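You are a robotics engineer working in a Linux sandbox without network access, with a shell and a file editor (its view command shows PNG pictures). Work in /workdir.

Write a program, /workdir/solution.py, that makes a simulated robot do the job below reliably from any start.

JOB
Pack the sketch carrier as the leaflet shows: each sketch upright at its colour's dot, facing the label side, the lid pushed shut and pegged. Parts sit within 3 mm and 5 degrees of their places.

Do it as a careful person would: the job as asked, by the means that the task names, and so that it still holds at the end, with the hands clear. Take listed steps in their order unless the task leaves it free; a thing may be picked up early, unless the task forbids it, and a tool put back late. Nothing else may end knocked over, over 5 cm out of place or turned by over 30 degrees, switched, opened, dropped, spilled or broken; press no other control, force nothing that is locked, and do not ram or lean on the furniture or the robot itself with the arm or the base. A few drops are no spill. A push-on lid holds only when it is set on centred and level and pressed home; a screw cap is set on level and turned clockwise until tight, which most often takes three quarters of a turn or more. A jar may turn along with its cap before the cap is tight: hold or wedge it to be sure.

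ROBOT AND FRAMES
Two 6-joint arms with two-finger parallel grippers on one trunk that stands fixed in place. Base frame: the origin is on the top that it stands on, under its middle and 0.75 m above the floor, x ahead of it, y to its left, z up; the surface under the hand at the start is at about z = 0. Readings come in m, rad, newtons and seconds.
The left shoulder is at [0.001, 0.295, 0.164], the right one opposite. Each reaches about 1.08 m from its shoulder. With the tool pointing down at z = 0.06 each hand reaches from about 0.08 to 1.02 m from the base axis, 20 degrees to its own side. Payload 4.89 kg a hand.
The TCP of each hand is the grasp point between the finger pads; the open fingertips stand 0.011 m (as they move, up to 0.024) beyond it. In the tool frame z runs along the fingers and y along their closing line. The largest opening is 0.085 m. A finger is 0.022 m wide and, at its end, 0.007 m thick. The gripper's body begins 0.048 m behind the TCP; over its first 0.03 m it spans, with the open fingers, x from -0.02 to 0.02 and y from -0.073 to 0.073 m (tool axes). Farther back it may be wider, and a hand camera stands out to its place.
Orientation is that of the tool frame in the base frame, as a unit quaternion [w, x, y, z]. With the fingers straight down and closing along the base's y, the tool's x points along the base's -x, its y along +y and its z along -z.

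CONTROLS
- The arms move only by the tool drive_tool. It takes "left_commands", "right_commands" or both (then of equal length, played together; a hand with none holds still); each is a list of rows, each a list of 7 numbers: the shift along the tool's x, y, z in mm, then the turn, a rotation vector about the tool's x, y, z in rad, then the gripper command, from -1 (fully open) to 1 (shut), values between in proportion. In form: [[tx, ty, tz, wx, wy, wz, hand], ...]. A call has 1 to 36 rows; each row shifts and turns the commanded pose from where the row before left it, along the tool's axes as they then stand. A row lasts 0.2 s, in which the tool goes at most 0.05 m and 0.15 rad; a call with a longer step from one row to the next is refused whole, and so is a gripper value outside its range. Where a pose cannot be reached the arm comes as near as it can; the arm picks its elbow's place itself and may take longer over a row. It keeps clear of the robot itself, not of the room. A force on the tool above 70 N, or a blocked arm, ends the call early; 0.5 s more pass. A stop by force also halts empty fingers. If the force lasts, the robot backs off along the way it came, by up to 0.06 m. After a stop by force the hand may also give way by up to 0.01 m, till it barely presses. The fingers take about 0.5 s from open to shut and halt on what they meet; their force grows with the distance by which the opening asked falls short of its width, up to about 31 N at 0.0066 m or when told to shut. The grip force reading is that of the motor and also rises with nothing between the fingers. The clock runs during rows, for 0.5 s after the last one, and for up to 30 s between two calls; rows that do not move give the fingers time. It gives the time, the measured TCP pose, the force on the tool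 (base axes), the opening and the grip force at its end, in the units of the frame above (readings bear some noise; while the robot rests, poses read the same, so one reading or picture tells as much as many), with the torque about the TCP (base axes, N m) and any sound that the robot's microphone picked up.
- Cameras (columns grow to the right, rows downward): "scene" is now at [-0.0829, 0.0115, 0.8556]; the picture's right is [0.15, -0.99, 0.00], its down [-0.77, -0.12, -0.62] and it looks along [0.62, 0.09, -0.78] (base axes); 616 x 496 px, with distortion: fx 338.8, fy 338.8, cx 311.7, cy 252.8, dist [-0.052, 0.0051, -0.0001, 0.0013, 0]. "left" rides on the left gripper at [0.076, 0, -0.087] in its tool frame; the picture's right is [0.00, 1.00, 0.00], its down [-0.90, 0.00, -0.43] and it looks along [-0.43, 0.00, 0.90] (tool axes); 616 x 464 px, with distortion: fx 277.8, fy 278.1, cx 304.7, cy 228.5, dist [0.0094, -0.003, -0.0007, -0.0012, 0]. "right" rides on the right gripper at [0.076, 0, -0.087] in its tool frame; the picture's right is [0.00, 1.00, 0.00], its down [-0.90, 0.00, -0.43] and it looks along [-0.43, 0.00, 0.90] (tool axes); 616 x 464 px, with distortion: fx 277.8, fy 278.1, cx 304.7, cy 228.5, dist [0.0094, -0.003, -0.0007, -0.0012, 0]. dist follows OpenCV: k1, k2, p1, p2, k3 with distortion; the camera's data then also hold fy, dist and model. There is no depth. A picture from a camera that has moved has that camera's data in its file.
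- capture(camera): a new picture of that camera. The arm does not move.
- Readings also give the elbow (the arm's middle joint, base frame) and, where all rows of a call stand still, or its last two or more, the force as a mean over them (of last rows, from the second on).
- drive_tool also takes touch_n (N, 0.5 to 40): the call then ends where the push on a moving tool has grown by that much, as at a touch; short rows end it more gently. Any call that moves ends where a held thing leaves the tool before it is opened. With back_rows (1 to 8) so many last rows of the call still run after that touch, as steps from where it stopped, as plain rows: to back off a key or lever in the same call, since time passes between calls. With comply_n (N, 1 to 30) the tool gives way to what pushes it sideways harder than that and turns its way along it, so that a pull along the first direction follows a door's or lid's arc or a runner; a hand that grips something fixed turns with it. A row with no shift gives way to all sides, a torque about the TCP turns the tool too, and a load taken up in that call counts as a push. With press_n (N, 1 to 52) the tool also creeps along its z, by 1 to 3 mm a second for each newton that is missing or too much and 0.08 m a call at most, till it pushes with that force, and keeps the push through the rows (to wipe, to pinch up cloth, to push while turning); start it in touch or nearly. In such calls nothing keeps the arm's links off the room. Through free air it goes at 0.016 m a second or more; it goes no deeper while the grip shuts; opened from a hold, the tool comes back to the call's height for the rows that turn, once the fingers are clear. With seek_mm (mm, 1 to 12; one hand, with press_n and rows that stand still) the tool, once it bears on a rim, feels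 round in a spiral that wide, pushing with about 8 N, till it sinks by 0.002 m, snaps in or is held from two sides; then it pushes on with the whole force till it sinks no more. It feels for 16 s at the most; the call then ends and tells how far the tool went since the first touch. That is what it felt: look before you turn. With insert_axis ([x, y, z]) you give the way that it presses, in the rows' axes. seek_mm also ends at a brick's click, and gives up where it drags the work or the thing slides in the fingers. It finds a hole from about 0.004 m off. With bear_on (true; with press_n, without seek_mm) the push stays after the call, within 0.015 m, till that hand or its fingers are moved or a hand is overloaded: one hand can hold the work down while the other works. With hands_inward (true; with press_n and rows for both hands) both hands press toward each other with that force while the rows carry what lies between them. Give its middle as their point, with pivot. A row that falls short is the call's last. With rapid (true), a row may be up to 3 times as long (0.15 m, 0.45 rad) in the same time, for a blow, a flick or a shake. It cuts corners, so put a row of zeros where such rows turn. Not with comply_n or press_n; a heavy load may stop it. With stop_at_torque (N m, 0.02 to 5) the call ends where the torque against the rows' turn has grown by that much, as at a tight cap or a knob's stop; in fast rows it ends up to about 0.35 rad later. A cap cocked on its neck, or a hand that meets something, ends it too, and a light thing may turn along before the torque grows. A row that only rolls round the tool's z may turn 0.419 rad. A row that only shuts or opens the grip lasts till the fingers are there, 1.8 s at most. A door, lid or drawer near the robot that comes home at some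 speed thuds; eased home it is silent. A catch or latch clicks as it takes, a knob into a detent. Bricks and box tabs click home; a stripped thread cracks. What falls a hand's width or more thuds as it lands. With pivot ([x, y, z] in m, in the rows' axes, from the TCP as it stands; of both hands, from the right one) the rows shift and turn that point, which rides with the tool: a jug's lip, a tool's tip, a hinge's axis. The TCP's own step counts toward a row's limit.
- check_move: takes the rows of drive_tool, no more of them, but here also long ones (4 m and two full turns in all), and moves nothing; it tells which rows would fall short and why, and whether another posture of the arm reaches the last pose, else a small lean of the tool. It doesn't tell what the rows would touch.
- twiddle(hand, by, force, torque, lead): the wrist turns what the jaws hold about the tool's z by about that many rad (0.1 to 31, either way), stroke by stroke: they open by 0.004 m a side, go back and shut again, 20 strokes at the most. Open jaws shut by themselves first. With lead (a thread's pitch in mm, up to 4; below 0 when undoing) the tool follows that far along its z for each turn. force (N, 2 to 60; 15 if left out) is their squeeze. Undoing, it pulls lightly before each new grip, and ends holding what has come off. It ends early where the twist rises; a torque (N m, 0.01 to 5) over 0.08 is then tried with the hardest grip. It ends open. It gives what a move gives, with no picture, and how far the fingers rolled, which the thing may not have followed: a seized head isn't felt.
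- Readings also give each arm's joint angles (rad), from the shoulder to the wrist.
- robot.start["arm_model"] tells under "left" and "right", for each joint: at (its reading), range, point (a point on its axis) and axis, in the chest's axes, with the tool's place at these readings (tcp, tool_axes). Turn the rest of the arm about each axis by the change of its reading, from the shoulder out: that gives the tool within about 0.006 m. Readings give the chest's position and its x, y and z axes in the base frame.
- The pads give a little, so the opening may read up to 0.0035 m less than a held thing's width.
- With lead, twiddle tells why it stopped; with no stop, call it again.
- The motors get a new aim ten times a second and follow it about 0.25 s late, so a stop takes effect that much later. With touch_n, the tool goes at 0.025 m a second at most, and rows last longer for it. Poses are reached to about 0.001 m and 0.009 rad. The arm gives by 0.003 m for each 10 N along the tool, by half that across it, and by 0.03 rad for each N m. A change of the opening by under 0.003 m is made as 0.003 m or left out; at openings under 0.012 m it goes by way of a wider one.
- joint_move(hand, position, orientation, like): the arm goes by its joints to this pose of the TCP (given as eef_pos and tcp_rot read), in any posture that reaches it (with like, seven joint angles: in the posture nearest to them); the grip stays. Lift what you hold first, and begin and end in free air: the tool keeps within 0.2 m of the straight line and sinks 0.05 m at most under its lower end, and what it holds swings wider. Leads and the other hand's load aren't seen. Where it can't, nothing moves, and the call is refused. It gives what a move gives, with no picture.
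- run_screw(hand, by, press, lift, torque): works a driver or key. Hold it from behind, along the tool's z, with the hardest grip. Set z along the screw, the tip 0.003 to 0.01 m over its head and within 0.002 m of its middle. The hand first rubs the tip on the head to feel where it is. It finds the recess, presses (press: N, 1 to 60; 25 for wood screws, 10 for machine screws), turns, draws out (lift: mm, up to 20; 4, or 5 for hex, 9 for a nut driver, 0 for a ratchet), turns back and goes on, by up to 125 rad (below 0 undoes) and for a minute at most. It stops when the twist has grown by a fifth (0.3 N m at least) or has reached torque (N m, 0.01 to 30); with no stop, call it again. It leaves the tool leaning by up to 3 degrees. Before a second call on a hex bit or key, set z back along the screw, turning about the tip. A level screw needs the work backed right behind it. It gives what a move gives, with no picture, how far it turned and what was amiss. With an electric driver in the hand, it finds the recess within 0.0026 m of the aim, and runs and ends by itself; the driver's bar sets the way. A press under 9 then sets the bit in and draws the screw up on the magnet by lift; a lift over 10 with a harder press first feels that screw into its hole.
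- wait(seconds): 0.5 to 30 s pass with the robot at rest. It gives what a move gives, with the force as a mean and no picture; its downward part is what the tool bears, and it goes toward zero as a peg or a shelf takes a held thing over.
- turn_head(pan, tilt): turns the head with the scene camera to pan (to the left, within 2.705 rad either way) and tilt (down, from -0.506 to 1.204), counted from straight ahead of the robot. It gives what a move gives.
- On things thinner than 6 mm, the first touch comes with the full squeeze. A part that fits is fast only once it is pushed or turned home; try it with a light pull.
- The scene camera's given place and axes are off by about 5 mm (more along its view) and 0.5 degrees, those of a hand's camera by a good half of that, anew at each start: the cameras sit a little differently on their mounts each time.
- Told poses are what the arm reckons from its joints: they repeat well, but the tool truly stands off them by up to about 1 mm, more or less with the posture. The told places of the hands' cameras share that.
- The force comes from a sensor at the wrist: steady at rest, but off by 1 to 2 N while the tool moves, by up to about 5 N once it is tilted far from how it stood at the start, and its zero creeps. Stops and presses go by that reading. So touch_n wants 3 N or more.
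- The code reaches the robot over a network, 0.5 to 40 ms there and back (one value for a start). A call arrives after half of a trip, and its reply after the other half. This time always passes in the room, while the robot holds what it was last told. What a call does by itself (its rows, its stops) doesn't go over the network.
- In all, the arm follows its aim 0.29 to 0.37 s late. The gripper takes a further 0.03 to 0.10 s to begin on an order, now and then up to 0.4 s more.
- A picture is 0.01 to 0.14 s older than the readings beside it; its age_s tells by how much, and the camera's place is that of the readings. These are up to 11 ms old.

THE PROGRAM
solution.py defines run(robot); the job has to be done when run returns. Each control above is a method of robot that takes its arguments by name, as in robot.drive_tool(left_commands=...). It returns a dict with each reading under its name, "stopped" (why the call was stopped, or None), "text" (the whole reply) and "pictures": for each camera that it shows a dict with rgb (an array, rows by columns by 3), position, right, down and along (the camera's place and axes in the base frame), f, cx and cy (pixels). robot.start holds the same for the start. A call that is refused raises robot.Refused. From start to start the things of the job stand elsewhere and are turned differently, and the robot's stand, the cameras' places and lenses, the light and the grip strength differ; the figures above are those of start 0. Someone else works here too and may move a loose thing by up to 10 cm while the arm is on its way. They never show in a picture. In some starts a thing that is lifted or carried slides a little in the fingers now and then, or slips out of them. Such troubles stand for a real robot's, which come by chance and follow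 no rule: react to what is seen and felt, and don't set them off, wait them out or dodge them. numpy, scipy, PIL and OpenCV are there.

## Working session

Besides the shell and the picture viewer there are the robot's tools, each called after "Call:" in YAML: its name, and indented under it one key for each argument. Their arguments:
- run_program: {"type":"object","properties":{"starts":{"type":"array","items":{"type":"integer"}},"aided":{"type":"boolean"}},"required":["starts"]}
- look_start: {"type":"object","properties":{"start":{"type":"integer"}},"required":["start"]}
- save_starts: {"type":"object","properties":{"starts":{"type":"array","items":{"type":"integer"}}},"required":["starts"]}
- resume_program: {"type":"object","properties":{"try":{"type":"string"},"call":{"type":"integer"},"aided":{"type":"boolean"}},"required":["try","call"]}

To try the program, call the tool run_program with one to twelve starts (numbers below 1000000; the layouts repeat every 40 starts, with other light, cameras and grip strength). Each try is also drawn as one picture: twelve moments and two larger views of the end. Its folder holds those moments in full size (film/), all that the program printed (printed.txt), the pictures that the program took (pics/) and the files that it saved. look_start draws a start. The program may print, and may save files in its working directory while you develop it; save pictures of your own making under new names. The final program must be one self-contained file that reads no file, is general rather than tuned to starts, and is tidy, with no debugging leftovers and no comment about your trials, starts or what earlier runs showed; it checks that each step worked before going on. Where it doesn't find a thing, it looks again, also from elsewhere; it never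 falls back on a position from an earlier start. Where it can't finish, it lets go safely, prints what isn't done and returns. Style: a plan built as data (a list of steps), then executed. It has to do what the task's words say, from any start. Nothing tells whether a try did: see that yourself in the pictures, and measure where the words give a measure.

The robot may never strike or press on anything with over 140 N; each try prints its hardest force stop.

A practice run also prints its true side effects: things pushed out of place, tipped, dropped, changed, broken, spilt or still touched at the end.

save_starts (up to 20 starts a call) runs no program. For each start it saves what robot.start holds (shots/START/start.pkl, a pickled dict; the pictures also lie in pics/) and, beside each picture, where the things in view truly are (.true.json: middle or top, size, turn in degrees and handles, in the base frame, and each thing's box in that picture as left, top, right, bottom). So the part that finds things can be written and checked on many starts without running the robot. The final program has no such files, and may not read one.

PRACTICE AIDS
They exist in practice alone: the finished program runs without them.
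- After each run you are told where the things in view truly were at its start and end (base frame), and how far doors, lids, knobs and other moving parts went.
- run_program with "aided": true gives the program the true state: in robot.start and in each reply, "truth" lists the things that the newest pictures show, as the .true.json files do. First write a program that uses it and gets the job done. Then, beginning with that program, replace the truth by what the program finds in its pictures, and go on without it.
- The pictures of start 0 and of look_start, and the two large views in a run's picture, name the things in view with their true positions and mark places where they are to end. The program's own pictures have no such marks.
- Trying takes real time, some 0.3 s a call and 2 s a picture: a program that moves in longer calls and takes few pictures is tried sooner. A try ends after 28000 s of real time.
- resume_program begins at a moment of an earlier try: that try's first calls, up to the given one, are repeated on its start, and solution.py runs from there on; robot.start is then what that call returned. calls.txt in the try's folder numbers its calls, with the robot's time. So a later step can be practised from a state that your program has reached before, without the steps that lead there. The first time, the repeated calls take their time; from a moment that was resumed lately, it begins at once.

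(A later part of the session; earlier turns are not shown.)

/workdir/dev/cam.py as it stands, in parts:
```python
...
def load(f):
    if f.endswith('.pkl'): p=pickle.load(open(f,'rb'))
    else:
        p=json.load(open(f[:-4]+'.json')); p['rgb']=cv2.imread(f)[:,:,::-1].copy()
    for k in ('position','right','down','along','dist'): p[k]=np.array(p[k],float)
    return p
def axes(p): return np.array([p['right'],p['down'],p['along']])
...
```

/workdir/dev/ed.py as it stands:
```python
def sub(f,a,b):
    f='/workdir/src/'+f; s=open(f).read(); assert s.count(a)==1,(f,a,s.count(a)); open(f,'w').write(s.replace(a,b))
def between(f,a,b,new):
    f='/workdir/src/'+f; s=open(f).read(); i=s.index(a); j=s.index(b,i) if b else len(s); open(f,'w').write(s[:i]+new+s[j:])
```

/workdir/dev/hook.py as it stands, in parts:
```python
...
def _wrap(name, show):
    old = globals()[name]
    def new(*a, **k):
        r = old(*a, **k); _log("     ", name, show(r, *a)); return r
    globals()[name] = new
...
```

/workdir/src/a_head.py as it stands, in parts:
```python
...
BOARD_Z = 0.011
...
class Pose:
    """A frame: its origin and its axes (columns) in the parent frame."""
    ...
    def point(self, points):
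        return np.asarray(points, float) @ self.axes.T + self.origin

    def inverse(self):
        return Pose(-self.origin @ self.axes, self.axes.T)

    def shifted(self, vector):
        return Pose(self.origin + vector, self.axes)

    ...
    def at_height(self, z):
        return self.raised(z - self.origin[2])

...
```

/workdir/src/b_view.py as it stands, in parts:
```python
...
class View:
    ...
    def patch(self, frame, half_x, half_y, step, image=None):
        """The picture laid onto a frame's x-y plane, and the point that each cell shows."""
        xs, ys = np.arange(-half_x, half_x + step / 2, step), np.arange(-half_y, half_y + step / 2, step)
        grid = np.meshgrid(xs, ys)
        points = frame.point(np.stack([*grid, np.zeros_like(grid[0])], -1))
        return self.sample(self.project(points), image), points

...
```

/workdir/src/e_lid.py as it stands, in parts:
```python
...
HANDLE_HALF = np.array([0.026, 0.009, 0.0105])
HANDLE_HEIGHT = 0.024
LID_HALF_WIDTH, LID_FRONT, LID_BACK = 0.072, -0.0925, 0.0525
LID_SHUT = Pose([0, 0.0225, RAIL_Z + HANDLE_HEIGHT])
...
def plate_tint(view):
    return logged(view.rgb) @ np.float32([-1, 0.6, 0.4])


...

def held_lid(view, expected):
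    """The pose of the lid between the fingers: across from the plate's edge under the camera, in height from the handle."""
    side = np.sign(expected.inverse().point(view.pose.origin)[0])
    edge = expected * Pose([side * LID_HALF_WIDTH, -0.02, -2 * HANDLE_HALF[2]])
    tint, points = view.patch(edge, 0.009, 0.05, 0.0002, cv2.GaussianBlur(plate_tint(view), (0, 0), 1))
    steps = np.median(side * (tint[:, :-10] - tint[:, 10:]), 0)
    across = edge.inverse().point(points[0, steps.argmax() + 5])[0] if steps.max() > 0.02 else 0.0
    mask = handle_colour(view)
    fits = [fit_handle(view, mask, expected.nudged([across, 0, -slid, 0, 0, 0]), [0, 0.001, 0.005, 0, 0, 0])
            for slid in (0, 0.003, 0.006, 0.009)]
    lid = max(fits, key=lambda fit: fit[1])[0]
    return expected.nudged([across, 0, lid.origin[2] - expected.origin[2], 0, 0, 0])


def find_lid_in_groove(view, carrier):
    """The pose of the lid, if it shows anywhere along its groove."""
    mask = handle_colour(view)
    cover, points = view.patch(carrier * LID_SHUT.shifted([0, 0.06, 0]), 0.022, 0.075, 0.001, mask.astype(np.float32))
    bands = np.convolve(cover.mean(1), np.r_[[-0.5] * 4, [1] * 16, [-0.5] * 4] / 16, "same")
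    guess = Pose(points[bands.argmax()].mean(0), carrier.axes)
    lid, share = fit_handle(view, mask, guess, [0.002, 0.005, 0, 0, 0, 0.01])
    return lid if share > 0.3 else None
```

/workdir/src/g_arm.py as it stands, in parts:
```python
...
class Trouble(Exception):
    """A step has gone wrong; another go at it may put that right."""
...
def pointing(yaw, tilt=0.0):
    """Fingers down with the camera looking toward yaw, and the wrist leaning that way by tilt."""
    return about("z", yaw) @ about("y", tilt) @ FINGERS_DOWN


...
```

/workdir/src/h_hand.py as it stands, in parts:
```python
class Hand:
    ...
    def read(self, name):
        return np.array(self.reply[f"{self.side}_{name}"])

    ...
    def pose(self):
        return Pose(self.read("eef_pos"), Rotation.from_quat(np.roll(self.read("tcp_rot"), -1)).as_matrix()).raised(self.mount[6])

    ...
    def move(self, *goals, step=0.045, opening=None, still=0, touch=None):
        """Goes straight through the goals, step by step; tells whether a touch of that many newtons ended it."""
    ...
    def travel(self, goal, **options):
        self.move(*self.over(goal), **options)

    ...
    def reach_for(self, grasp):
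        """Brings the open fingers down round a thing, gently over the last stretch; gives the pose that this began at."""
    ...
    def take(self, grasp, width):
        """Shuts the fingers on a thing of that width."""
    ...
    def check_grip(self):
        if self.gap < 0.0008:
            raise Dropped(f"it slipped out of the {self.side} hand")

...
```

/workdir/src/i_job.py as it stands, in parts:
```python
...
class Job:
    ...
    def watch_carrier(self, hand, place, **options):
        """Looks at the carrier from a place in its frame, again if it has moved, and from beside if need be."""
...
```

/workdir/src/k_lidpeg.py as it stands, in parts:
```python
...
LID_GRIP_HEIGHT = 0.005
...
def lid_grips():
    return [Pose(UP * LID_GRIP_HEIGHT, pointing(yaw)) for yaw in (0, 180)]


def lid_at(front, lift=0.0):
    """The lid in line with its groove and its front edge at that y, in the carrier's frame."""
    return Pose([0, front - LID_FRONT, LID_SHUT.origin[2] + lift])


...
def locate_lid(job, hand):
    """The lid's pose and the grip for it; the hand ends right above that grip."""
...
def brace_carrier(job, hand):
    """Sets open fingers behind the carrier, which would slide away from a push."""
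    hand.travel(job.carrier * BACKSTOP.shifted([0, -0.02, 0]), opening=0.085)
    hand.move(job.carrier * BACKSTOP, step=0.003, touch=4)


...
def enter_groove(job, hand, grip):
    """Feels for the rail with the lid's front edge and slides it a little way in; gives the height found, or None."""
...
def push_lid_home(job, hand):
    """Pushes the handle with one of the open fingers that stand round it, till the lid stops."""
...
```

```bash
cd /workdir; cat src/j_sketches* src/k_lidpeg* src/l_plan*
```

```text
# ---------------------------------------------------------------- packing a sketch

SKETCH_GRIP = Pose([0, 0, SKETCH_HEIGHT / 2 + 0.005], pointing(-90))


def slot_of(name):
    """Where a sketch is to end, in the carrier's frame."""
    return Pose([COLOURS[name].slot, SLOT_Y, SEAT_Z + SKETCH_HEIGHT / 2])


def sketch_spots(job, name):
    """Rough places where a sketch may be, from ever more pictures."""
    def pictures():
        yield job.scene()
        job.left.park()
        job.right.park()
        yield job.scene()
        yield from job.overviews()

    for view in pictures():
        spots = [spot for spot in spot_sketch(view, name) if np.linalg.norm(spot - job.carrier.origin) < 0.55]
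        yield from spots[:2]


def sketch_seen_from(hand, name, near, side):
    """The sketch's pose and how much detail its face has, seen from the robot's side (-1) or the far side (1)."""
    for aside in (0.09, 0.14, 0.09):
        pose = Pose(near + [side * aside, -0.03, 0], pointing(-90)).at_height(0.21)
        if not hand.reaches(pose):
            continue
        view = hand.look_from(pose, opening=0.015)
        sketch = find_sketch(view, name, near)
        if sketch is not None:
            off, near = np.linalg.norm((sketch.origin - near)[:2]), sketch.origin
            if off < 0.03:
                return sketch, face_detail(view, sketch)
    return None, 0.0


def locate_sketch(job, name):
    """The hand that is to take the sketch, and the sketch's pose."""
    for spot in sketch_spots(job, name):
        hand = job.use(job.hand_for(spot))
        sketch, detail = sketch_seen_from(hand, name, spot, -1)
        if sketch is not None:
            painted = detail > PLAIN and detail > sketch_seen_from(hand, name, sketch.origin, 1)[1]
            return hand, sketch if painted else sketch * flat_pose(0, 0, 180)
    raise Trouble("it doesn't show")


def take_sketch(job, name):
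    hand, sketch = locate_sketch(job, name)
    if sketch.axes[2, 2] < 0.9:
        raise Trouble("it has fallen over")
    grasp = sketch * SKETCH_GRIP
    if abs(sketch.axes[2, 0]) < 0.07:
        pinch = grasp.point([0, 0, 0.015])
        grasp = Pose(pinch, about("z", sketch.yaw) @ about("x", np.degrees(np.arcsin(sketch.axes[2, 1])))) * Pose(0.015 * UP, SKETCH_GRIP.axes)
    hand.travel(grasp.nudged([0, 0, -0.06, 0, 0, 0]), opening=0.04)
    hand.take(grasp, SKETCH_THICKNESS)
    hand.lift()
    return hand


def lower_into_slot(hand, seat):
    """Takes the held sketch past the high wall, then the rail, then the ribs; tells whether it got down.

    seat is the hand's pose with the sketch home.
    """
    def bottom_at(z, toward_rail=0.0):
        return seat.shifted(seat.axes[:, 0] * toward_rail).raised(z - SEAT_Z)

    hand.move(bottom_at(RIM_Z + 0.012, 0.003), step=0.015)
    if hand.move(bottom_at(RAIL_Z + 0.005, 0.003), step=0.003, touch=4):
        return False
    hand.move(bottom_at(RAIL_Z + 0.005), step=0.002, still=1)
    if hand.move(bottom_at(0.096), step=0.002, touch=4):
        return False
    if not hand.move(bottom_at(SEAT_Z + 0.008), step=0.005, touch=7):
        hand.move(bottom_at(SEAT_Z - 0.004), step=0.002, touch=4)
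    return hand.pose.origin[2] < seat.origin[2] + 0.014


def insert_sketch(job, hand, name):
    hover = slot_of(name).shifted([0, -0.010, 0.128]) * SKETCH_GRIP
    for across, along in [(0, 0), (0, 0.001), (0, -0.001), (0.001, 0), (-0.001, 0), (0, 0.002), (0, -0.002)]:
        view = job.watch_carrier(hand, hover)
        hand.check_grip()
        grip = held_sketch(view, hand.pose * SKETCH_GRIP.inverse()).inverse() * hand.pose
        if lower_into_slot(hand, job.carrier * slot_of(name).shifted([across, along, 0]) * grip):
            return hand.release(0.007, 0.04, -0.0012 * job.carrier.axes[:, 0])
        hand.move(hand.aim.at_height(Hand.TRAVEL_Z), step=0.015)
    raise Trouble("it doesn't go into its slot")


def sketch_is_packed(job, hand, name):
    view = job.watch_carrier(hand, Pose([COLOURS[name].slot, 0, 0.21], pointing(-90)))
    return edge_shows(view, job.carrier * slot_of(name))


def pack_sketch(job, name):
    if not job.first_go(name) and sketch_is_packed(job, job.use(job.left), name):
        return
    hand = take_sketch(job, name)
    insert_sketch(job, hand, name)
    hand.move(hand.aim.raised(0.02), opening=0.06)
    if not sketch_is_packed(job, hand, name):
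        raise Trouble("it isn't in its slot")


# ---------------------------------------------------------------- shutting the lid

LID_GRIP_HEIGHT = 0.005
BACKSTOP = Pose([0, -0.094, 0.085], pointing(-90, 45))


def lid_grips():
    return [Pose(UP * LID_GRIP_HEIGHT, pointing(yaw)) for yaw in (0, 180)]


def lid_at(front, lift=0.0):
    """The lid in line with its groove and its front edge at that y, in the carrier's frame."""
    return Pose([0, front - LID_FRONT, LID_SHUT.origin[2] + lift])


def lid_spots(job):
    for view in itertools.chain([job.overview], job.overviews()):
        lid = find_lid(view, job.on_carrier)
        if lid is not None and not job.on_carrier(lid.origin):
            yield lid


def locate_lid(job, hand):
    """The lid's pose and the grip for it; the hand ends right above that grip."""
    for lid in lid_spots(job):
        job.use(hand)
        for _ in range(4):
            grips = [grip for grip in lid_grips() if hand.reaches((lid * grip).raised(0.12), lid * grip, job.carrier * lid_at(DOT_Y, 0.1) * grip)]
            if not grips:
                break
            before, lid = lid, find_lid(hand.look_from((lid * grips[0]).raised(0.12), opening=0.04), job.on_carrier)
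            if lid is None:
                break
            if np.linalg.norm(lid.origin - before.origin) < 0.008 and abs(wrapped(lid.yaw - before.yaw)) < 10:
                return lid, grips[0]
    raise Trouble("it doesn't show")


def brace_carrier(job, hand):
    """Sets open fingers behind the carrier, which would slide away from a push."""
    hand.travel(job.carrier * BACKSTOP.shifted([0, -0.02, 0]), opening=0.085)
    hand.move(job.carrier * BACKSTOP, step=0.003, touch=4)


def unbrace_carrier(job, hand):
    hand.move(job.carrier * BACKSTOP.shifted([0, -0.03, 0.01]), step=0.015)
    hand.park()


def enter_groove(job, hand, grip):
    """Feels for the rail with the lid's front edge and slides it a little way in; gives the height found, or None."""
    def tool_at(front, lift):
        return job.carrier * lid_at(front, lift) * grip

    hand.move(tool_at(DOT_Y, 0.014), step=0.02)
    if not hand.move(tool_at(DOT_Y, -0.006), step=0.0015, touch=3):
        return None
    found = hand.pose.origin[2] - tool_at(DOT_Y, 0).origin[2]
    for lift in found + np.array([0.0, 0.0007, -0.0007, 0.0014]):
        hand.move(tool_at(DOT_Y, lift), step=0.003, still=1)
        if not hand.move(tool_at(0.04, lift), step=0.003, touch=8):
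            return lift
    return None


def lid_in_groove(job, hand):
    """The lid's pose in the carrier's frame, or None if it is not in its groove."""
    for yaw in (0, 20):
        view = job.watch_carrier(hand, Pose([0, 0.04, 0.23], pointing(yaw)), opening=0.04)
        lid = find_lid_in_groove(view, job.carrier)
        if lid is not None:
            return job.carrier.inverse() * lid
    return None


def is_shut(lid):
    return lid is not None and lid.origin[1] - LID_SHUT.origin[1] < 0.002


def slide_lid_in(job, hand, helper):
    """Takes the lid up and slides it into its groove, almost to the end."""
    lid, grip = locate_lid(job, hand)
    hand.take(lid * grip, 2 * HANDLE_HALF[1])
    hand.lift()
    hand.travel(job.carrier * lid_at(0.095, 0.035) * grip)
    brace_carrier(job, helper)
    for _ in range(3):
        job.watch_carrier(hand, lid_at(0.095, 0.035) * grip)
        hand.check_grip()
        lift = enter_groove(job, hand, grip)
        if lift is not None:
            hand.picked_at = None
            hand.move(job.carrier * LID_SHUT.shifted([0, 0.008, lift]) * grip, step=0.005, touch=14)
            return hand.move(opening=0.04, still=3)
        hand.move(job.carrier * lid_at(0.095, 0.02) * grip, step=0.005)
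    raise Trouble("it doesn't go into its groove")


def push_lid_home(job, hand):
    """Pushes the handle with one of the open fingers that stand round it, till the lid stops."""
    toward_rail = job.carrier.axes[:, 1]
    travel = (hand.aim.origin - (job.carrier * LID_SHUT).origin) @ toward_rail + 0.011
    if not hand.move(hand.aim.shifted(-toward_rail * (travel - 0.003)), step=0.005, touch=14):
        hand.move(hand.aim.shifted(-toward_rail * 0.015), step=0.002, touch=12)
    hand.move(hand.aim.shifted(toward_rail * 0.006), hand.aim.shifted(toward_rail * 0.006).raised(0.03), step=0.01)


def shut_lid(job):
    hand, helper = job.left, job.right
    lid = None if job.first_go("lid") else lid_in_groove(job, job.use(hand))
    if is_shut(lid):
        return
    if lid is None:
        slide_lid_in(job, hand, helper)
    else:
        brace_carrier(job, helper)
        hand.reach_for(job.carrier * lid * lid_grips()[0])
    push_lid_home(job, hand)
    unbrace_carrier(job, helper)
    if not is_shut(lid_in_groove(job, hand)):
        raise Trouble("it isn't shut")


# ---------------------------------------------------------------- pegging the lid

PEG_DEPTH = 0.0175
GRIPPER_SHAPE = np.array([[x, y, z] for low, high, half_width, z in [
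    (-0.011, 0.011, 0.024, 0.022), (-0.016, 0.016, 0.04, -0.01), (-0.02, 0.02, 0.06, -0.035), (-0.02, 0.02, 0.07, -0.05),
    (-0.04, 0.04, 0.07, -0.08), (-0.055, 0.095, 0.03, -0.08), (-0.055, 0.095, 0.04, -0.115), (-0.055, 0.055, 0.05, -0.16)]
    for x in np.linspace(low, high, 5) for y in np.linspace(-half_width, half_width, 5)])


def clearance(job, tool):
    """How far the gripper would be from the carrier."""
    points = job.carrier.inverse().point(tool.point(GRIPPER_SHAPE))
    return np.c_[np.abs(points[:, :2]) - CARRIER_HALF, points[:, 2] - RIM_Z - 0.004].max(1).min()


def peg_views(job, hand):
    """Pictures of ever more of the space round the carrier."""
    for x, y, yaw, distance in [(0.13, -0.09, 90, 0.33), (0.13, -0.05, -90, 0.33), (0.13, 0.12, -90, 0.36),
                                (-0.1, -0.1, 0, 0.4), (-0.1, 0.15, -45, 0.4), (0.1, -0.25, 90, 0.36)]:
        point = job.carrier.origin + [x, y, BOARD_Z]
        pose = hand.vantage(point, yaw, distance)
        if hand.reaches(pose):
            yield hand.look_from(pose, opening=0.03), point


def peg_grasps(job, hand, peg):
    """Grasps on a standing peg, the best first."""
    grasps = []
    for tilt, yaw in itertools.product((0, 12, -12, 24), range(-135, 181, 45)):
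        grasp = Pose(peg.origin, pointing(job.carrier.yaw + yaw, tilt)).nudged([0, 0, -PEG_DEPTH, 0, 0, 0])
        grasps.append((min(clearance(job, grasp), 0.012) - 0.0002 * abs(tilt) - 0.000005 * abs(wrapped(yaw - 90)), grasp))
    for _, grasp in sorted(grasps, key=lambda entry: -entry[0]):
        if clearance(job, grasp) > 0.002 and hand.reaches(grasp.raised(0.1), grasp):
            yield grasp


def sight_peg(job, hand, peg, floor):
    """The peg's pose and the height that it rests on, from two close looks across each other; or None."""
    sightings = []
    for yaw in job.carrier.yaw + np.array([90, 0, 165, -90, 135, 45, -45]):
        pose = hand.vantage(peg.origin, yaw, 0.26)
        line = np.linspace(peg.origin, (pose * hand.camera).origin, 20)
        blocked = any(job.on_carrier(point) and point[2] < RIM_Z + 0.02 for point in line)
        if blocked or any(not 70 < abs(wrapped(yaw - earlier)) < 140 for earlier, _, _ in sightings) or not hand.reaches(pose):
            continue
        view = hand.look_from(pose, opening=0.03)
        seen = find_peg(view, peg.origin, 0.14, floor, job.on_carrier)
        if seen is None:
            continue
        peg = seen
        for _, eye, earlier in sightings:
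            place, apart = crossing(eye, earlier.origin, view.pose.origin, peg.origin)
            if apart < 0.002 and abs(place[2] - peg.origin[2]) < 0.025:
                return Pose(place, peg.axes), floor + place[2] - peg.origin[2]
        sightings = [(yaw, view.pose.origin, peg)]
    return None, floor


def locate_peg(job, hand):
    """The peg's pose and a grasp on it; the hand ends above that grasp."""
    for view, point in peg_views(job, hand):
        peg, floor = find_peg(view, point, 0.18, BOARD_Z, job.on_carrier), BOARD_Z
        for _ in range(3):
            peg, floor = (None, floor) if peg is None else sight_peg(job, hand, peg, floor)
            grasp = None if peg is None else next(peg_grasps(job, hand, peg), None)
            if grasp is None:
                break
            seen = find_peg(hand.look_from(grasp.raised(0.1), opening=0.03), peg.origin, 0.14, floor, job.on_carrier)
            if seen is None or np.linalg.norm(seen.origin - peg.origin) < 0.003:
                return peg, grasp
            peg = seen
    raise Trouble("it doesn't show")


def insert_peg(job, hand, held):
    """Lowers the peg till it goes into the hole."""
    home = PEG_HOME * flat_pose(0, 0, 90 - heading(-held.inverse().axes[:, 0])) * held.inverse()
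    job.watch_carrier(hand, home.shifted([0, -0.03, 0.055]))
    tries = [radius * np.array([np.sin(angle), -np.cos(angle), 0]) for radius, count in [(0, 1), (0.0017, 6), (0.0033, 10)]
             for angle in np.linspace(0, 2 * np.pi, count, endpoint=False)]
    for offset in tries:
        hand.check_grip()
        goal = job.carrier * home.shifted(offset)
        hand.move(goal.raised(0.03), step=0.015, still=1)
        hand.move(goal.raised(-0.003), step=0.002, touch=9)
        if hand.pose.origin[2] < goal.origin[2] + 0.0125:
            return hand.release(0.03, 0.03)
        hand.move(goal.raised(0.03), step=0.01)
    raise Trouble("it doesn't go into its hole")


def peg_is_home(job, hand):
    view = job.watch_carrier(hand, Pose([0, 0.035, 0.21], pointing(90)))
    home = (job.carrier * PEG_HOME).origin
    peg = find_peg(view, home, 0.02, home[2] - PEG_STANDING_HEIGHT)
    return peg is not None and np.linalg.norm(peg.origin - home) < 0.002


def peg_lid(job):
    hand = job.use(job.right)
    if not job.first_go("peg") and peg_is_home(job, hand):
        return
    peg, grasp = locate_peg(job, hand)
    hand.take(grasp, 2 * PEG_RADIUS)
    hand.lift()
    insert_peg(job, hand, grasp.inverse() * peg)
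    if not peg_is_home(job, hand):
        raise Trouble("it isn't in its hole")


# ---------------------------------------------------------------- the plan

def clear_hands(job):
    for hand in sorted((job.left, job.right), key=lambda hand: hand.picked_at is not None):
        hand.clear()


Step = namedtuple("Step", "what action arguments")
PLAN = [
    Step("find the carrier", find_carrier, ()),
    *(Step(f"calibrate the {side} camera", calibrate, (side,)) for side in ("left", "right")),
    *(Step(f"pack the {name} sketch", pack_sketch, (name,)) for name in COLOURS),
    Step("slide the lid shut", shut_lid, ()),
    Step("peg the lid", peg_lid, ()),
    Step("take the hands away", clear_hands, ()),
]
GOES = 4


def carry_out(job, step):
    """Tries a step till it works; after a go that didn't, the hands are emptied and taken away."""
    for _ in range(GOES):
        try:
            step.action(job, *step.arguments)
            return True
        except (Trouble, job.robot.Refused) as trouble:
            print(f"{step.what}: {trouble}")
        with contextlib.suppress(Trouble, job.robot.Refused):
            clear_hands(job)
    return False


def run(robot):
    job = Job(robot)
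    for number, step in enumerate(PLAN):
        if not carry_out(job, step):
            print("Not done: " + "; ".join(left.what for left in PLAN[number:]))
            return
    print("The carrier is packed, shut and pegged.")
```

```bash
cd /workdir; cat dev/build.py dev/hook.py dev/ed.py dev/common.py dev/show.py dev/t_lid4.py; ls dev runs
```

```text
import sys,glob
s=''.join(open(f).read() for f in sorted(glob.glob('/workdir/src/[a-z]_*.py')))
for extra in sys.argv[1:]: s+=open(f'/workdir/dev/{extra}.py').read()
compile(s,'solution.py','exec')
open('/workdir/solution.py','w').write(s); print(len(s.splitlines()),'lines')


# ======== dev hook
import pickle, sys, traceback
np.set_printoptions(suppress=True, precision=1, linewidth=250)
_LOG = open("log.txt", "w")
_N = [0]; _T = {}
def _log(*a): print(*a, file=_LOG, flush=True)
def _short(n): return n.replace(' sea sketch','').replace('sketch carrier ','').replace('sketch ','').replace('sliding ','').replace('locking ','')
def _who():
    names = [f.name for f in traceback.extract_stack()[:-2]]
    return "/".join([n for n in names[names.index("carry_out") + 1:] if n not in ("travel", "look_from", "_move", "<genexpr>")][-3:]) if "carry_out" in names else ""
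def _pp(p): return f"{p.origin*1000} y{p.yaw:.1f} t{np.degrees(np.arcsin(p.axes[2,0])):.1f},{np.degrees(np.arcsin(p.axes[2,1])):.1f}" if p is not None else None
_old_move = Hand.move
def _move(self, *goals, **k):
    try:
        return _old_move(self, *goals, **k)
    finally:
        r = self.reply; g = goals[-1] if goals else self.aim
        st = (r["stopped"] or "")
        st = "TOUCH" if "as much as was asked" in st else st[:90]
        _log(f"{r['clock']:6.1f} {self.side[0]} {_who()} {g.origin*1000} e{(self.pose.origin-g.origin)*1000} r{np.degrees(turn_of(self.pose.axes@g.axes.T))} F{self.read('ft_force')} gap{self.gap*1000:.1f} {st} {r.get('heard') or ''}")
Hand.move = _move
class _Spy:
    def __init__(self, robot): self.r = robot; self.start = robot.start; self.Refused = robot.Refused; self.job = None
    def __getattr__(self, n): return getattr(self.r, n)
    def capture(self, camera):
        r = self.r.capture(camera=camera); p = dict(r["pictures"][camera]); _N[0] += 1
        p["rgb"] = np.array(p["rgb"]); p["truth"] = r.get("truth")
        if camera != "scene":
            h = getattr(self.job, camera); p["mount"] = h.mount; p["tcp"] = (h.pose.origin, h.pose.axes)
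        pickle.dump(p, open(f"p{_N[0]:03d}.pkl", "wb"))
        now = {_short(t["name"]): t for t in p["truth"] or []}
        changed = [f"{n} {np.array(t['centre'])*1000} y{t.get('yaw')} t{t.get('tilt')}" for n, t in now.items() if n in list(COLOURS) + ["lid", "peg", "carrier", "leaflet"] and (n not in _T or (_T[n]["centre"], _T[n].get("yaw"), _T[n].get("tilt")) != (t["centre"], t.get("yaw"), t.get("tilt")))]
        _T.update(now)
        _log(f"   PIC {_N[0]} {camera} {_who()} TRUTH", "; ".join(changed))
        return r
def _wrap(name, show):
    old = globals()[name]
    def new(*a, **k):
        r = old(*a, **k); _log("     ", name, show(r, *a)); return r
    globals()[name] = new
_wrap("fit_carrier", lambda r, v, d: f"{len(d)} {_pp(r)}")
_wrap("find_sketch", lambda r, *a: _pp(r))
_wrap("face_detail", lambda r, *a: round(float(r), 3))
_wrap("held_sketch", lambda r, v, e: f"{_pp(r)} d{(r.origin-e.origin)*1000}")
_wrap("find_lid", lambda r, *a: _pp(r))
_wrap("find_lid_in_groove", lambda r, v, c: r and _pp(c.inverse() * r))
_wrap("find_peg", lambda r, *a: _pp(r))
_wrap("crossing", lambda r, *a: f"{r[0]*1000} {r[1]*1000:.1f}")
_wrap("edge_shows", lambda r, *a: r)
_wrap("spot_sketch", lambda r, v, n: n + " " + " | ".join(str(p*1000) for p in r))
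_wrap("fit_mount", lambda r, *a: f"{r[0]*1000} {_pp(r[1])} {r[2]:.2f}")
_old_init = Job.__init__
def _init(self, robot): _old_init(self, robot); robot.job = self
Job.__init__ = _init
_old_carry = carry_out
def carry_out(job, step):
    _log("=====", step.what); return _old_carry(job, step)
_old_run = run
def run(robot):
    _old_run(_Spy(robot))
def sub(f,a,b):
    f='/workdir/src/'+f; s=open(f).read(); assert s.count(a)==1,(f,a,s.count(a)); open(f,'w').write(s.replace(a,b))
def between(f,a,b,new):
    f='/workdir/src/'+f; s=open(f).read(); i=s.index(a); j=s.index(b,i) if b else len(s); open(f,'w').write(s[:i]+new+s[j:])
import sys,pickle,time,glob,json,os
exec(''.join(open(f).read() for f in sorted(glob.glob('/workdir/src/[a-g]_*.py'))))
np.set_printoptions(suppress=True,precision=2,linewidth=220)
MOUNTS=pickle.load(open('/workdir/dev/mounts.pkl','rb'))
RUNS=['011_start1','011_start2','011_start3','011_start6','011_start8','011_start10','011_start12','011_start21']
def tdict(l): return {t['name'].replace(' sea sketch','').replace('sketch carrier ','').replace('sketch ','').replace('sliding ','').replace('locking ',''):t for t in l or []}
def truth(s):
    T={}
    for f in glob.glob(f'/workdir/shots/{s}/pics/*.true.json'):
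        d=json.load(open(f)); d=d if isinstance(d,list) else d.get('things',d.get('truth'))
        T.update(tdict(d))
    return T
def shot(s,cam): return View(pickle.load(open(f'/workdir/shots/{s}/start.pkl','rb'))['pictures'][cam])
def pic(r,n,h=None):
    p=pickle.load(open(f'/workdir/runs/{r}/{n}.pkl','rb'))
    v=View(p,MOUNTS[r,h]) if h else View(p); v.p=p
    return v,tdict(p['truth'])
def mont(ims,cols,f='/workdir/dev/m.png',scale=1):
    ims=[np.clip(i,0,255).astype(np.uint8) for i in ims]; ims=[i if i.ndim==3 else np.dstack([i]*3) for i in ims]
    H=max(i.shape[0] for i in ims); W=max(i.shape[1] for i in ims)
    ims=[np.pad(i,((0,H-i.shape[0]),(0,W-i.shape[1]),(0,0))) for i in ims]
    ims+=[np.zeros_like(ims[0])]*(-len(ims)%cols)
    im=np.vstack([np.hstack(ims[i:i+cols]) for i in range(0,len(ims),cols)])
    cv2.imwrite(f,cv2.resize(im,None,fx=scale,fy=scale,interpolation=cv2.INTER_CUBIC if scale>1 else cv2.INTER_AREA)[:,:,::-1])
def rp(run,n):
    p=pickle.load(open(f'/workdir/runs/{run}/p{n:03d}.pkl','rb'))
    v=View(p,p['mount']) if 'mount' in p else View(p); v.p=p
    return v,tdict(p['truth'])
def logpics(run,pat):
    import re
    return [int(l.split()[1]) for l in open(f'/workdir/runs/{run}/log.txt') if l.startswith('   PIC') and re.search(pat,l.split('TRUTH')[0])]
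from common import *
# show.py cols scale run:n,n,n run:n ...
ims=[]
for a in sys.argv[3:]:
    r,ns=a.split(':')
    for n in ns.split(','):
        im=np.clip(rp(r,int(n))[0].rgb,0,255).astype(np.uint8).copy(); cv2.putText(im,f'{r} {n}',(5,18),0,0.6,(255,0,0),2); ims.append(im)
mont(ims,int(sys.argv[1]),scale=float(sys.argv[2]))
from common import *
for r in sorted(glob.glob('/workdir/runs/01[245]_start*')):
    r=os.path.basename(r)
    for n in logpics(r,'(slide_lid_in|bring_lid|shut_lid)/watch_carrier'):
        v,T=rp(r,n); tcp=Pose(*v.p['tcp']); grip=Pose(UP*0.005,pointing(0))
        e=tcp*grip.inverse()
        if abs(wrapped(e.yaw))>90: e=e*flat_pose(0,0,180)
        p=held_lid(v,e); d=e.inverse()*p
        edge = e * Pose([-LID_HALF_WIDTH, -0.02, -2 * HANDLE_HALF[2]])
        tint, points = v.patch(edge, 0.009, 0.05, 0.0002, cv2.GaussianBlur(plate_tint(v), (0, 0), 1))
        steps = np.median(-1 * (tint[:, :-10] - tint[:, 10:]), 0)
        print(r,n,'d',d.origin*1000,'err',(p.point([0,-0.02,-0.012])-T['lid']['centre'])*1000,'%.3f %.3f'%(steps.max(),np.sort(steps)[-20]))
print()
for r in sorted(glob.glob('/workdir/runs/01[245]_start*')):
    r=os.path.basename(r)
    for n in logpics(r,'lid_in_groove/watch_carrier')[-1:]:
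        v,T=rp(r,n); c=fit_carrier(v,find_dots(v,np.array(T['lid']['centre'])+[0,0.06,0],0.09))
        l=find_lid_in_groove(v,c)
        print(r,n,l and (c.inverse()*l).origin*1000,(np.array(T['lid']['centre'])-c.origin)*1000)
dev:
aided1.py
aided1_run.py
build.py
cam.py
common.py
ed.py
exp_rel.py
g1.py
g2.py
hook.py
lib0.py
lib1.py
m.png
m2.png
mont.py
mounts.pkl
show.py
strips.py
t_arm.py
t_arm2.py
t_arm3.py
t_cal.py
t_cal2.py
t_cal3.py
t_cal4.py
t_col.py
t_edge.py
t_held.py
t_held2.py
t_held3.py
t_lid0.py
t_lid1.py
t_lid2.py
t_lid3.py
t_lid4.py
t_peg0.py
t_peg1.py
t_peg2.py
t_peg3.py
t_sk.py
t_sk2.py
t_sk3.py
tab.py

runs:
002_start1
004_start0
005_start0
006_start0
007_start0
008_start0
009_start0
010_start0
011_start1
011_start10
011_start12
011_start2
011_start21
011_start3
011_start6
011_start8
012_start0
012_start3
012_start5
013_start0
014_start0
014_start3
014_start5
014_start8
015_start1
015_start10
015_start11
015_start12
015_start13
015_start14
015_start15
015_start2
015_start4
015_start6
015_start7
015_start9
```

```bash
cd /workdir; cat > /tmp/e.py <<'EOF'
exec(open('dev/ed.py').read())
between('e_lid.py','def held_lid','def find_lid_in_groove','''def held_lid(view, expected):
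    """The pose of the lid between the fingers, set right along its handle by the plate's edge under the camera."""
    side = np.sign(expected.inverse().point(view.pose.origin)[0])
    edge = expected * Pose([side * LID_HALF_WIDTH, -0.02, -2 * HANDLE_HALF[2]])
    tint, points = view.patch(edge, 0.009, 0.05, 0.0002, cv2.GaussianBlur(plate_tint(view), (0, 0), 1))
    steps = np.median(side * (tint[:, :-10] - tint[:, 10:]), 0)
    across = edge.inverse().point(points[0, steps.argmax() + 5])[0]
    return expected * Pose([across, 0, 0]) if steps.max() > 0.02 else expected


''')
between('k_lidpeg.py','def enter_groove','def lid_in_groove','''def enter_groove(job, hand, grip):
    """Feels for the rail with the lid's front edge and slides it a little way in; gives the height found, or None."""
    def tool_at(front, lift):
        return job.carrier * lid_at(front, lift) * grip

    hand.move(tool_at(MOUTH_Y, 0.016), step=0.02)
    if not hand.move(tool_at(MOUTH_Y, -0.006), step=0.0015, touch=3):
        return None
    found = hand.pose.origin[2] - tool_at(MOUTH_Y, 0).origin[2]
    for lift in found + np.array([0.0, 0.0007, -0.0007, 0.0014]):
        hand.move(tool_at(MOUTH_Y, lift), step=0.003, still=1)
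        if not hand.move(tool_at(0.04, lift), step=0.003, touch=8):
            return lift
    return None


''')
between('k_lidpeg.py','def is_shut','def push_lid_home','''def in_line(lid):
    return lid is not None and abs(lid.origin[0]) < 0.0016


def is_shut(lid):
    return in_line(lid) and lid.origin[1] - LID_SHUT.origin[1] < 0.002


def take_lid(job, hand):
    lid, grip = locate_lid(job, hand)
    hand.take(lid * grip, 2 * HANDLE_HALF[1])
    hand.lift()
    return grip


def draw_lid_out(job, hand, lid):
    """Takes a lid that lies askew on the carrier and draws it back off the rail."""
    grip = lid_grips()[0]
    hand.take(job.carrier * lid * grip, 2 * HANDLE_HALF[1])
    hand.move(hand.aim.shifted(job.carrier.axes[:, 1] * (lid_at(0.095).origin[1] - lid.origin[1])), step=0.008)
    hand.picked_at = hand.aim.shifted(job.carrier.axes[:, 1] * 0.01).at_height(BOARD_Z + HANDLE_HEIGHT + LID_GRIP_HEIGHT)
    return grip


def slide_lid_in(job, hand, helper, grip):
    """Slides the held lid into its groove, almost to the end."""
    hover = lid_at(0.095, 0.035) * grip
    hand.travel(job.carrier * hover)
    brace_carrier(job, helper)
    for across in (0, 0.0012, -0.0012):
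        view = job.watch_carrier(hand, hover)
        hand.check_grip()
        held = Pose([across, 0, 0]) * held_lid(view, hand.pose * grip.inverse()).inverse() * hand.pose
        lift = enter_groove(job, hand, held)
        if lift is not None:
            hand.picked_at = None
            hand.move(job.carrier * LID_SHUT.shifted([0, 0.008, lift]) * held, step=0.005, touch=14)
            return hand.move(opening=0.04, still=3)
        hand.move(job.carrier * lid_at(0.095, 0.02) * grip, step=0.005)
    raise Trouble("it doesn't go into its groove")


''')
between('k_lidpeg.py','    if lid is None:\n        slide_lid_in','    push_lid_home(job, hand)\n    unb','''    if in_line(lid):
        brace_carrier(job, helper)
        hand.reach_for(job.carrier * lid * lid_grips()[0])
    else:
        slide_lid_in(job, hand, helper, take_lid(job, hand) if lid is None else draw_lid_out(job, hand, lid))
''')
sub('k_lidpeg.py','LID_GRIP_HEIGHT = 0.005\n','LID_GRIP_HEIGHT = 0.005\nMOUTH_Y = 0.0715\n')
sub('k_lidpeg.py','job.watch_carrier(hand, home.shifted([0, -0.03, 0.055]))','job.watch_carrier(hand, Pose([0, 0.075, 0.215], pointing(90)))')
sub('k_lidpeg.py','Pose([0, 0.035, 0.21], pointing(90))','Pose([0, 0.06, 0.21], pointing(90))')
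EOF
python3 /tmp/e.py; cat >> dev/hook.py <<'EOF'
_wrap("held_lid", lambda r, v, e: f"d{(e.inverse()*r).origin*1000}")
EOF
python3 dev/build.py; grep -n "peg" runs/015_start2/log.txt | tail -22 | cut -c1-200
```

```text
1376 lines
251: 308.4 r peg_lid/locate_peg/sight_peg [ 590.1 -161.9  183.6] e[0.1 0.1 0.1] r[-0.1 -0.1  0.1] F[ 1.2  0.2 -0.2] gap29.9  
252:   PIC 42 right locate_peg/sight_peg/look TRUTH 
253:      find_peg [ 588.8 -125.9   35. ] y0.0 t0.0,0.0
254: 313.1 r peg_lid/locate_peg/sight_peg [ 553.  -127.   183.6] e[-0.1 -0.3  0.1] r[ 0.  -0.1  0.1] F[ 0.7 -0.5  0.4] gap29.9  
255:   PIC 43 right locate_peg/sight_peg/look TRUTH 
256:      find_peg [ 589.2 -126.1   35. ] y0.0 t0.0,0.0
258: 317.7 r carry_out/peg_lid/locate_peg [ 589.  -129.8  152.7] e[ 0.4 -0.2 -0.3] r[-0.1  0.2  0.1] F[1.3 0.2 0.3] gap29.9  
259:   PIC 44 right peg_lid/locate_peg/look TRUTH 
260:      find_peg [ 588.8 -126.3   35.5] y0.0 t0.0,0.0
261: 319.0 r peg_lid/take/reach_for [ 589.2 -134.9   77.1] e[-0.2  0.2  0.3] r[-0.1  0.2  0.1] F[1.1 0.1 0.9] gap29.9  
262: 320.8 r peg_lid/take/reach_for [ 589.  -129.8   52.7] e[-0.  -0.   0.1] r[-0.1  0.2  0. ] F[1.1 0.1 0.4] gap29.9  
263: 322.3 r carry_out/peg_lid/take [ 589.  -129.8   52.7] e[-0.  -0.   0.1] r[-0.1  0.2  0. ] F[1.  0.5 0.7] gap16.1  
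264: 324.5 r carry_out/peg_lid/lift [ 589.  -129.8  240. ] e[-0.4 -0.1 -0.1] r[-0.1  0.  -0. ] F[ 1.9  0.1 -1.2] gap16.1  
265: 327.1 r peg_lid/insert_peg/watch_carrier [471.5  32.9 193.1] e[-0.   0.4  0.2] r[-0.1  0.  -0. ] F[ 1.6  0.6 -0.3] gap16.1  
266:   PIC 45 right insert_peg/watch_carrier/look TRUTH peg [471.  38. 167.] y112.0 t0
268: 328.6 r carry_out/peg_lid/insert_peg [470.5  62.2 168.1] e[-0.3  0.3 -0.5] r[-0.1  0.   0.3] F[ 2.  -0.2  0.5] gap16.1  
269: 331.7 r carry_out/peg_lid/insert_peg [470.5  62.2 135.1] e[ 0.2 -0.4 14.5] r[-0.2 -0.  -0.2] F[ 1.3 -1.1 -0.1] gap16.1 TOUCH 
270: 333.3 r peg_lid/insert_peg/release [470.7  61.8 149.6] e[0.1 0.2 0.3] r[0. 0. 0.] F[1.8 0.2 0.6] gap29.7  
271: 334.5 r peg_lid/insert_peg/release [470.7  61.8 179.6] e[-0.2 -0.1  1.4] r[0. 0. 0.] F[ 1.6  0.1 -0.2] gap29.7  
272: 336.5 r peg_lid/peg_is_home/watch_carrier [471.4  35.3 210. ] e[0.  0.1 0.3] r[0.2 0.1 0.2] F[ 0.9 -0.3 -0.1] gap29.7  
273:   PIC 46 right peg_is_home/watch_carrier/look TRUTH lid [472.   4. 122.] y92.0 t0; peg [470.  67. 113.] y109.0 t0
275:      find_peg [469.4  67.3 121. ] y0.0 t0.0,0.0
```

```bash
cd /workdir; for r in runs/01[45]_start*; do echo $r $(grep "carry_out/peg_lid/insert_peg" $r/log.txt | grep TOUCH | sed -e 's/.*\] e\(\[[^]]*\]\).*/\1/' | tr '\n' ' '); done; grep -c . runs/015_start2/calls.txt; grep -h "pegs\|hole" -r runs/015_start2/*.txt | head -5; python3 - <<'EOF'
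import json,glob
d=json.load(open(glob.glob('/workdir/shots/2/pics/*scene*.true.json')[0]))
for t in (d if isinstance(d,list) else d.get('things')): print(t)
EOF
```

```text
runs/014_start0 [ 0.4 -0.1 5.7]
runs/014_start3 [ 0.3 -0. 4.2]
runs/014_start5 [ 0.1 -0.3 18.8] [-0. -0.3 18.4] [-0.4 0.7 22.8] [ 0.6 -0.3 18.8] [ 0.3 -0.1 18.6] [ 0.2 -0.2 17.6] [-0. 0.2 17.8] [-0.7 0.1 22.7] [ 0.1 0.4 22.6] [ 0.4 -0.8 22.5] [-0.4 1.2 22.7] [ 0.1 -0.3 21.9] [ 1. -0.5 18.9] [-0.6 0.2 22.7] [-0.2 0.7 21.9] [-0.1 -1. 22.8] [ 0.3 0.6 22.6] [ 0. -0.4 22.7] [-0.3 0.4 22.7] [-0.4 0.1 17.7] [-0.2 0.4 17.9] [ 0.4 -0.7 17.8] [ 0.1 0.3 17.7] [-0. -0.7 17.3] [ 0.3 0.5 17.1] [-0.6 0. 16.2] [ 0.3 -0. 21.8] [ 0.2 -0.3 22. ] [ 0.1 0.6 21.7] [ 0. -0.6 21.7] [-0.5 0.5 21.8] [ 0.8 -0.3 20.9] [-0.5 0.1 21.6] [ 0.8 0.2 17.5] [-1. 0.2 20.5] [ 0.3 0.2 20.4] [-0.5 -0.6 20.3] [-0.1 -0.1 21.8] [ 0.7 -1.1 17.5] [-0.4 0.2 20.6] [-0. 0.5 18.3] [ 0.6 -0.4 18.2] [-0.4 0.5 18.3] [-0.1 -0.3 17.1] [ 0. 0.4 18. ] [-0.2 -0.4 22.4] [-0.1 0.1 22.3] [-0.2 -0. 22.2] [ 0.3 0.4 22.5] [-0.2 -0.1 22.3] [ 0.7 -0.4 21.6] [-0.5 0.6 22.3] [-0.3 -0.2 21.6] [0.6 0.2 6.1]
runs/014_start8 [ 0. -0.5 4.6]
runs/015_start1
runs/015_start10
runs/015_start11 [0.4 0.1 5.6]
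runs/015_start12
runs/015_start13 [-0. 0. 4.8]
runs/015_start14 [0.4 0.2 3.7]
runs/015_start15 [ 0.4 -0.1 4.2]
runs/015_start2 [ 0.2 -0.4 14.5]
runs/015_start4 [0.4 0.2 4.6]
runs/015_start6 [ 0.7 0.2 17.5] [0. 0.4 6. ]
runs/015_start7
runs/015_start9 [ 0. -0. 6.]
205
{'name': 'pink sea sketch', 'centre': [0.511, -0.22, 0.056], 'size': [0.125, 0.003, 0.09], 'yaw': 90.0, 'tilt': 2, 'foot_top_z': [0.011, 0.101], 'box': [383, 244, 433, 267]}
{'name': 'yellow sea sketch', 'centre': [0.401, 0.355, 0.056], 'size': [0.125, 0.003, 0.09], 'yaw': 90.0, 'tilt': 2, 'foot_top_z': [0.011, 0.101], 'box': [178, 260, 229, 282]}
{'name': 'blue sea sketch', 'centre': [0.401, -0.22, 0.056], 'size': [0.125, 0.003, 0.09], 'yaw': 90.0, 'tilt': 2, 'foot_top_z': [0.011, 0.101], 'box': [383, 277, 437, 299]}
{'name': 'green sea sketch', 'centre': [0.511, 0.355, 0.056], 'size': [0.125, 0.003, 0.09], 'yaw': 90.0, 'tilt': 2, 'foot_top_z': [0.011, 0.101], 'box': [190, 229, 237, 252]}
{'name': 'orange sea sketch', 'centre': [0.621, -0.22, 0.056], 'size': [0.125, 0.003, 0.09], 'yaw': 90.0, 'tilt': 2, 'foot_top_z': [0.011, 0.101], 'box': [382, 216, 428, 239]}
{'name': 'purple sea sketch', 'centre': [0.621, 0.355, 0.056], 'size': [0.125, 0.003, 0.09], 'yaw': 90.0, 'tilt': 2, 'foot_top_z': [0.011, 0.101], 'box': [201, 202, 245, 225]}
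{'name': 'sliding lid', 'centre': [0.588, 0.186, 0.023], 'size': [0.145, 0.144, 0.024], 'yaw': 90.0, 'tilt': 0, 'foot_top_z': [0.011, 0.035], 'box': [248, 216, 299, 254]}
{'name': 'locking peg', 'centre': [0.589, -0.125, 0.027], 'size': [0.016, 0.016, 0.032], 'yaw': 112.0, 'tilt': 0, 'foot_top_z': [0.011, 0.043], 'box': [370, 234, 376, 242]}
{'name': 'sketch carrier', 'centre': [0.465, 0.006, 0.065], 'size': [0.152, 0.152, 0.109], 'yaw': 90.0, 'tilt': 0, 'foot_top_z': [0.011, 0.12], 'box': [298, 226, 358, 295]}
{'name': 'sketch carrier work board', 'centre': [0.5, 0.05, 0.015], 'size': [0.76, 0.33, 0.03], 'yaw': 90.0, 'tilt': 0, 'foot_top_z': [0.0, 0.031], 'box': [176, 215, 447, 322]}
{'name': 'sketch carrier leaflet', 'centre': [0.189, 0.066, 0.133], 'size': [0.42, 0.193, 0.265], 'yaw': 84.0, 'tilt': 0, 'foot_top_z': [0.0, 0.265], 'box': [179, 312, 403, 420]}
```

Call:
run_program:
  starts: [10]

```text
start 10: the program ran to its end; ended at 389 s after 218 calls; force stops 0; side effects: none; picture: runs/016_start10/film.png
truly, at the start (base frame, m): pink sea sketch middle [0.611, -0.22, 0.056], turned 90.0 degrees; yellow sea sketch middle [0.501, 0.355, 0.056], turned 90.0 degrees; blue sea sketch middle [0.501, -0.22, 0.056], turned 90.0 degrees; green sea sketch middle [0.611, 0.355, 0.056], turned 90.0 degrees; orange sea sketch middle [0.721, -0.22, 0.056], turned 90.0 degrees; purple sea sketch middle [0.721, 0.355, 0.056], turned 90.0 degrees; sliding lid middle [0.733, 0.111, 0.023], turned -90.0 degrees; locking peg middle [0.705, -0.026, 0.027], turned -162.0 degrees; sketch carrier middle [0.565, 0.006, 0.065], turned 90.0 degrees; sketch carrier work board middle [0.6, 0.05, 0.015], turned 90.0 degrees; sketch carrier leaflet middle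 [0.289, 0.025, 0.133], turned 92.0 degrees
truly, at the end (base frame, m): pink sea sketch middle [0.624, -0.007, 0.062], turned 92.0 degrees; yellow sea sketch middle [0.604, -0.008, 0.062], turned 92.0 degrees; blue sea sketch middle [0.584, -0.008, 0.062], turned 92.0 degrees; green sea sketch middle [0.565, -0.008, 0.062], turned 92.0 degrees; orange sea sketch middle [0.544, -0.009, 0.062], turned 92.0 degrees; purple sea sketch middle [0.525, -0.01, 0.062], turned 92.0 degrees; sliding lid middle [0.575, 0.001, 0.122], turned 92.0 degrees; locking peg middle [0.572, 0.064, 0.113], turned -76.0 degrees; sketch carrier leaflet middle [0.289, 0.025, 0.133], turned 92.0 degrees
pack the purple sketch: it slipped out of the left hand
The carrier is packed, shut and pegged.
```

```bash
cd /workdir; ls runs | tail -5; ls runs/016_start10; wc -l solution.py; grep -c "dev hook" solution.py; grep -n "slip\|left the tool" runs/016_start10/calls.txt | cut -c1-250
```

```text
015_start4
015_start6
015_start7
015_start9
016_start10
calls.txt
film
film.png
pics
printed.txt
solution.py
1376 solution.py
0
```

View /workdir/runs/016_start10/film.png

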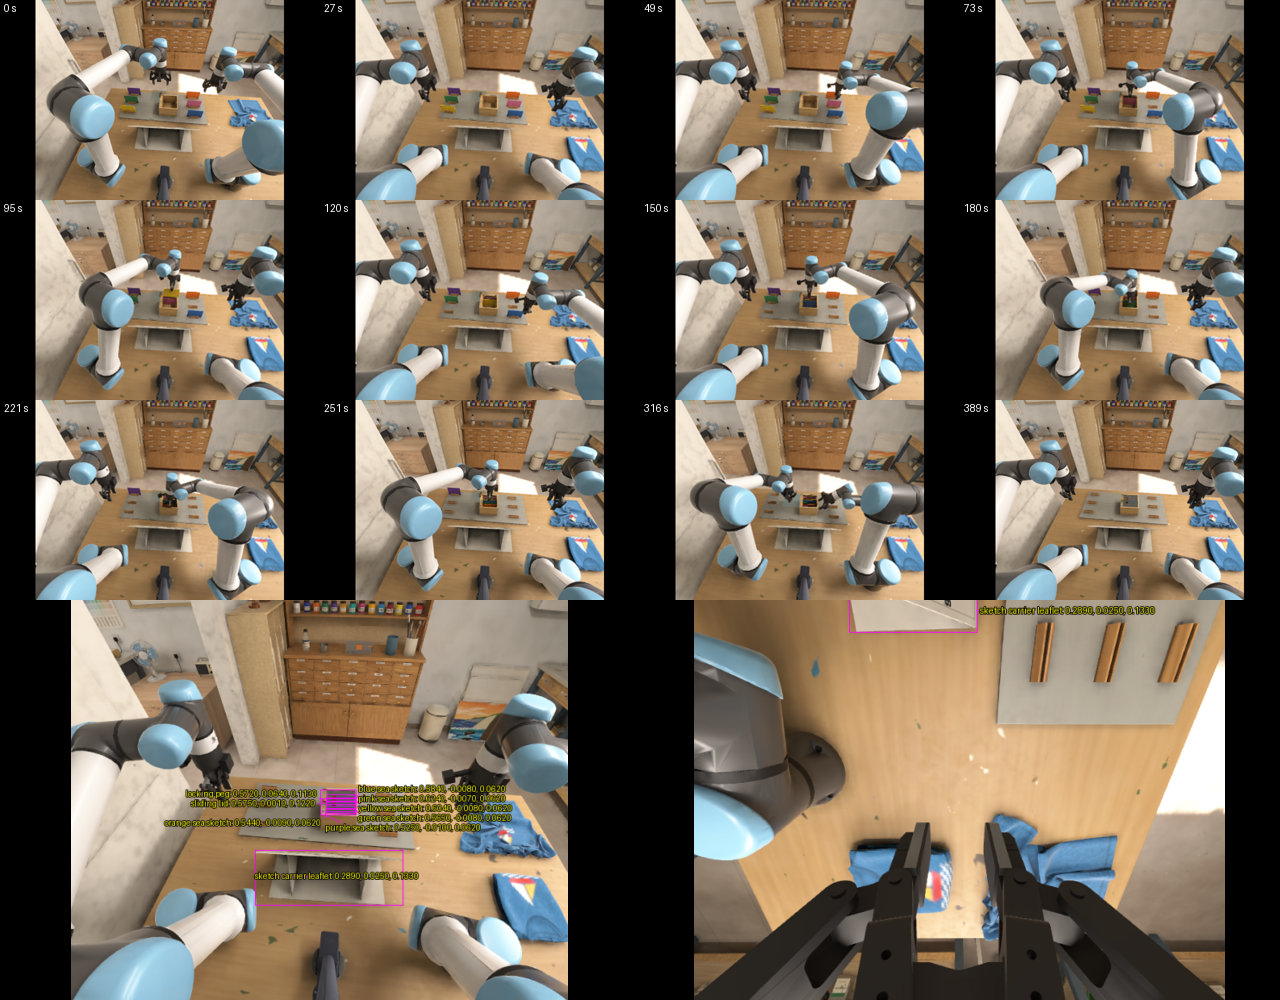

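```bash
cd /workdir; cp solution.py dev/baseline_016.py; python3 dev/build.py hook
```

```text
1439 lines
```

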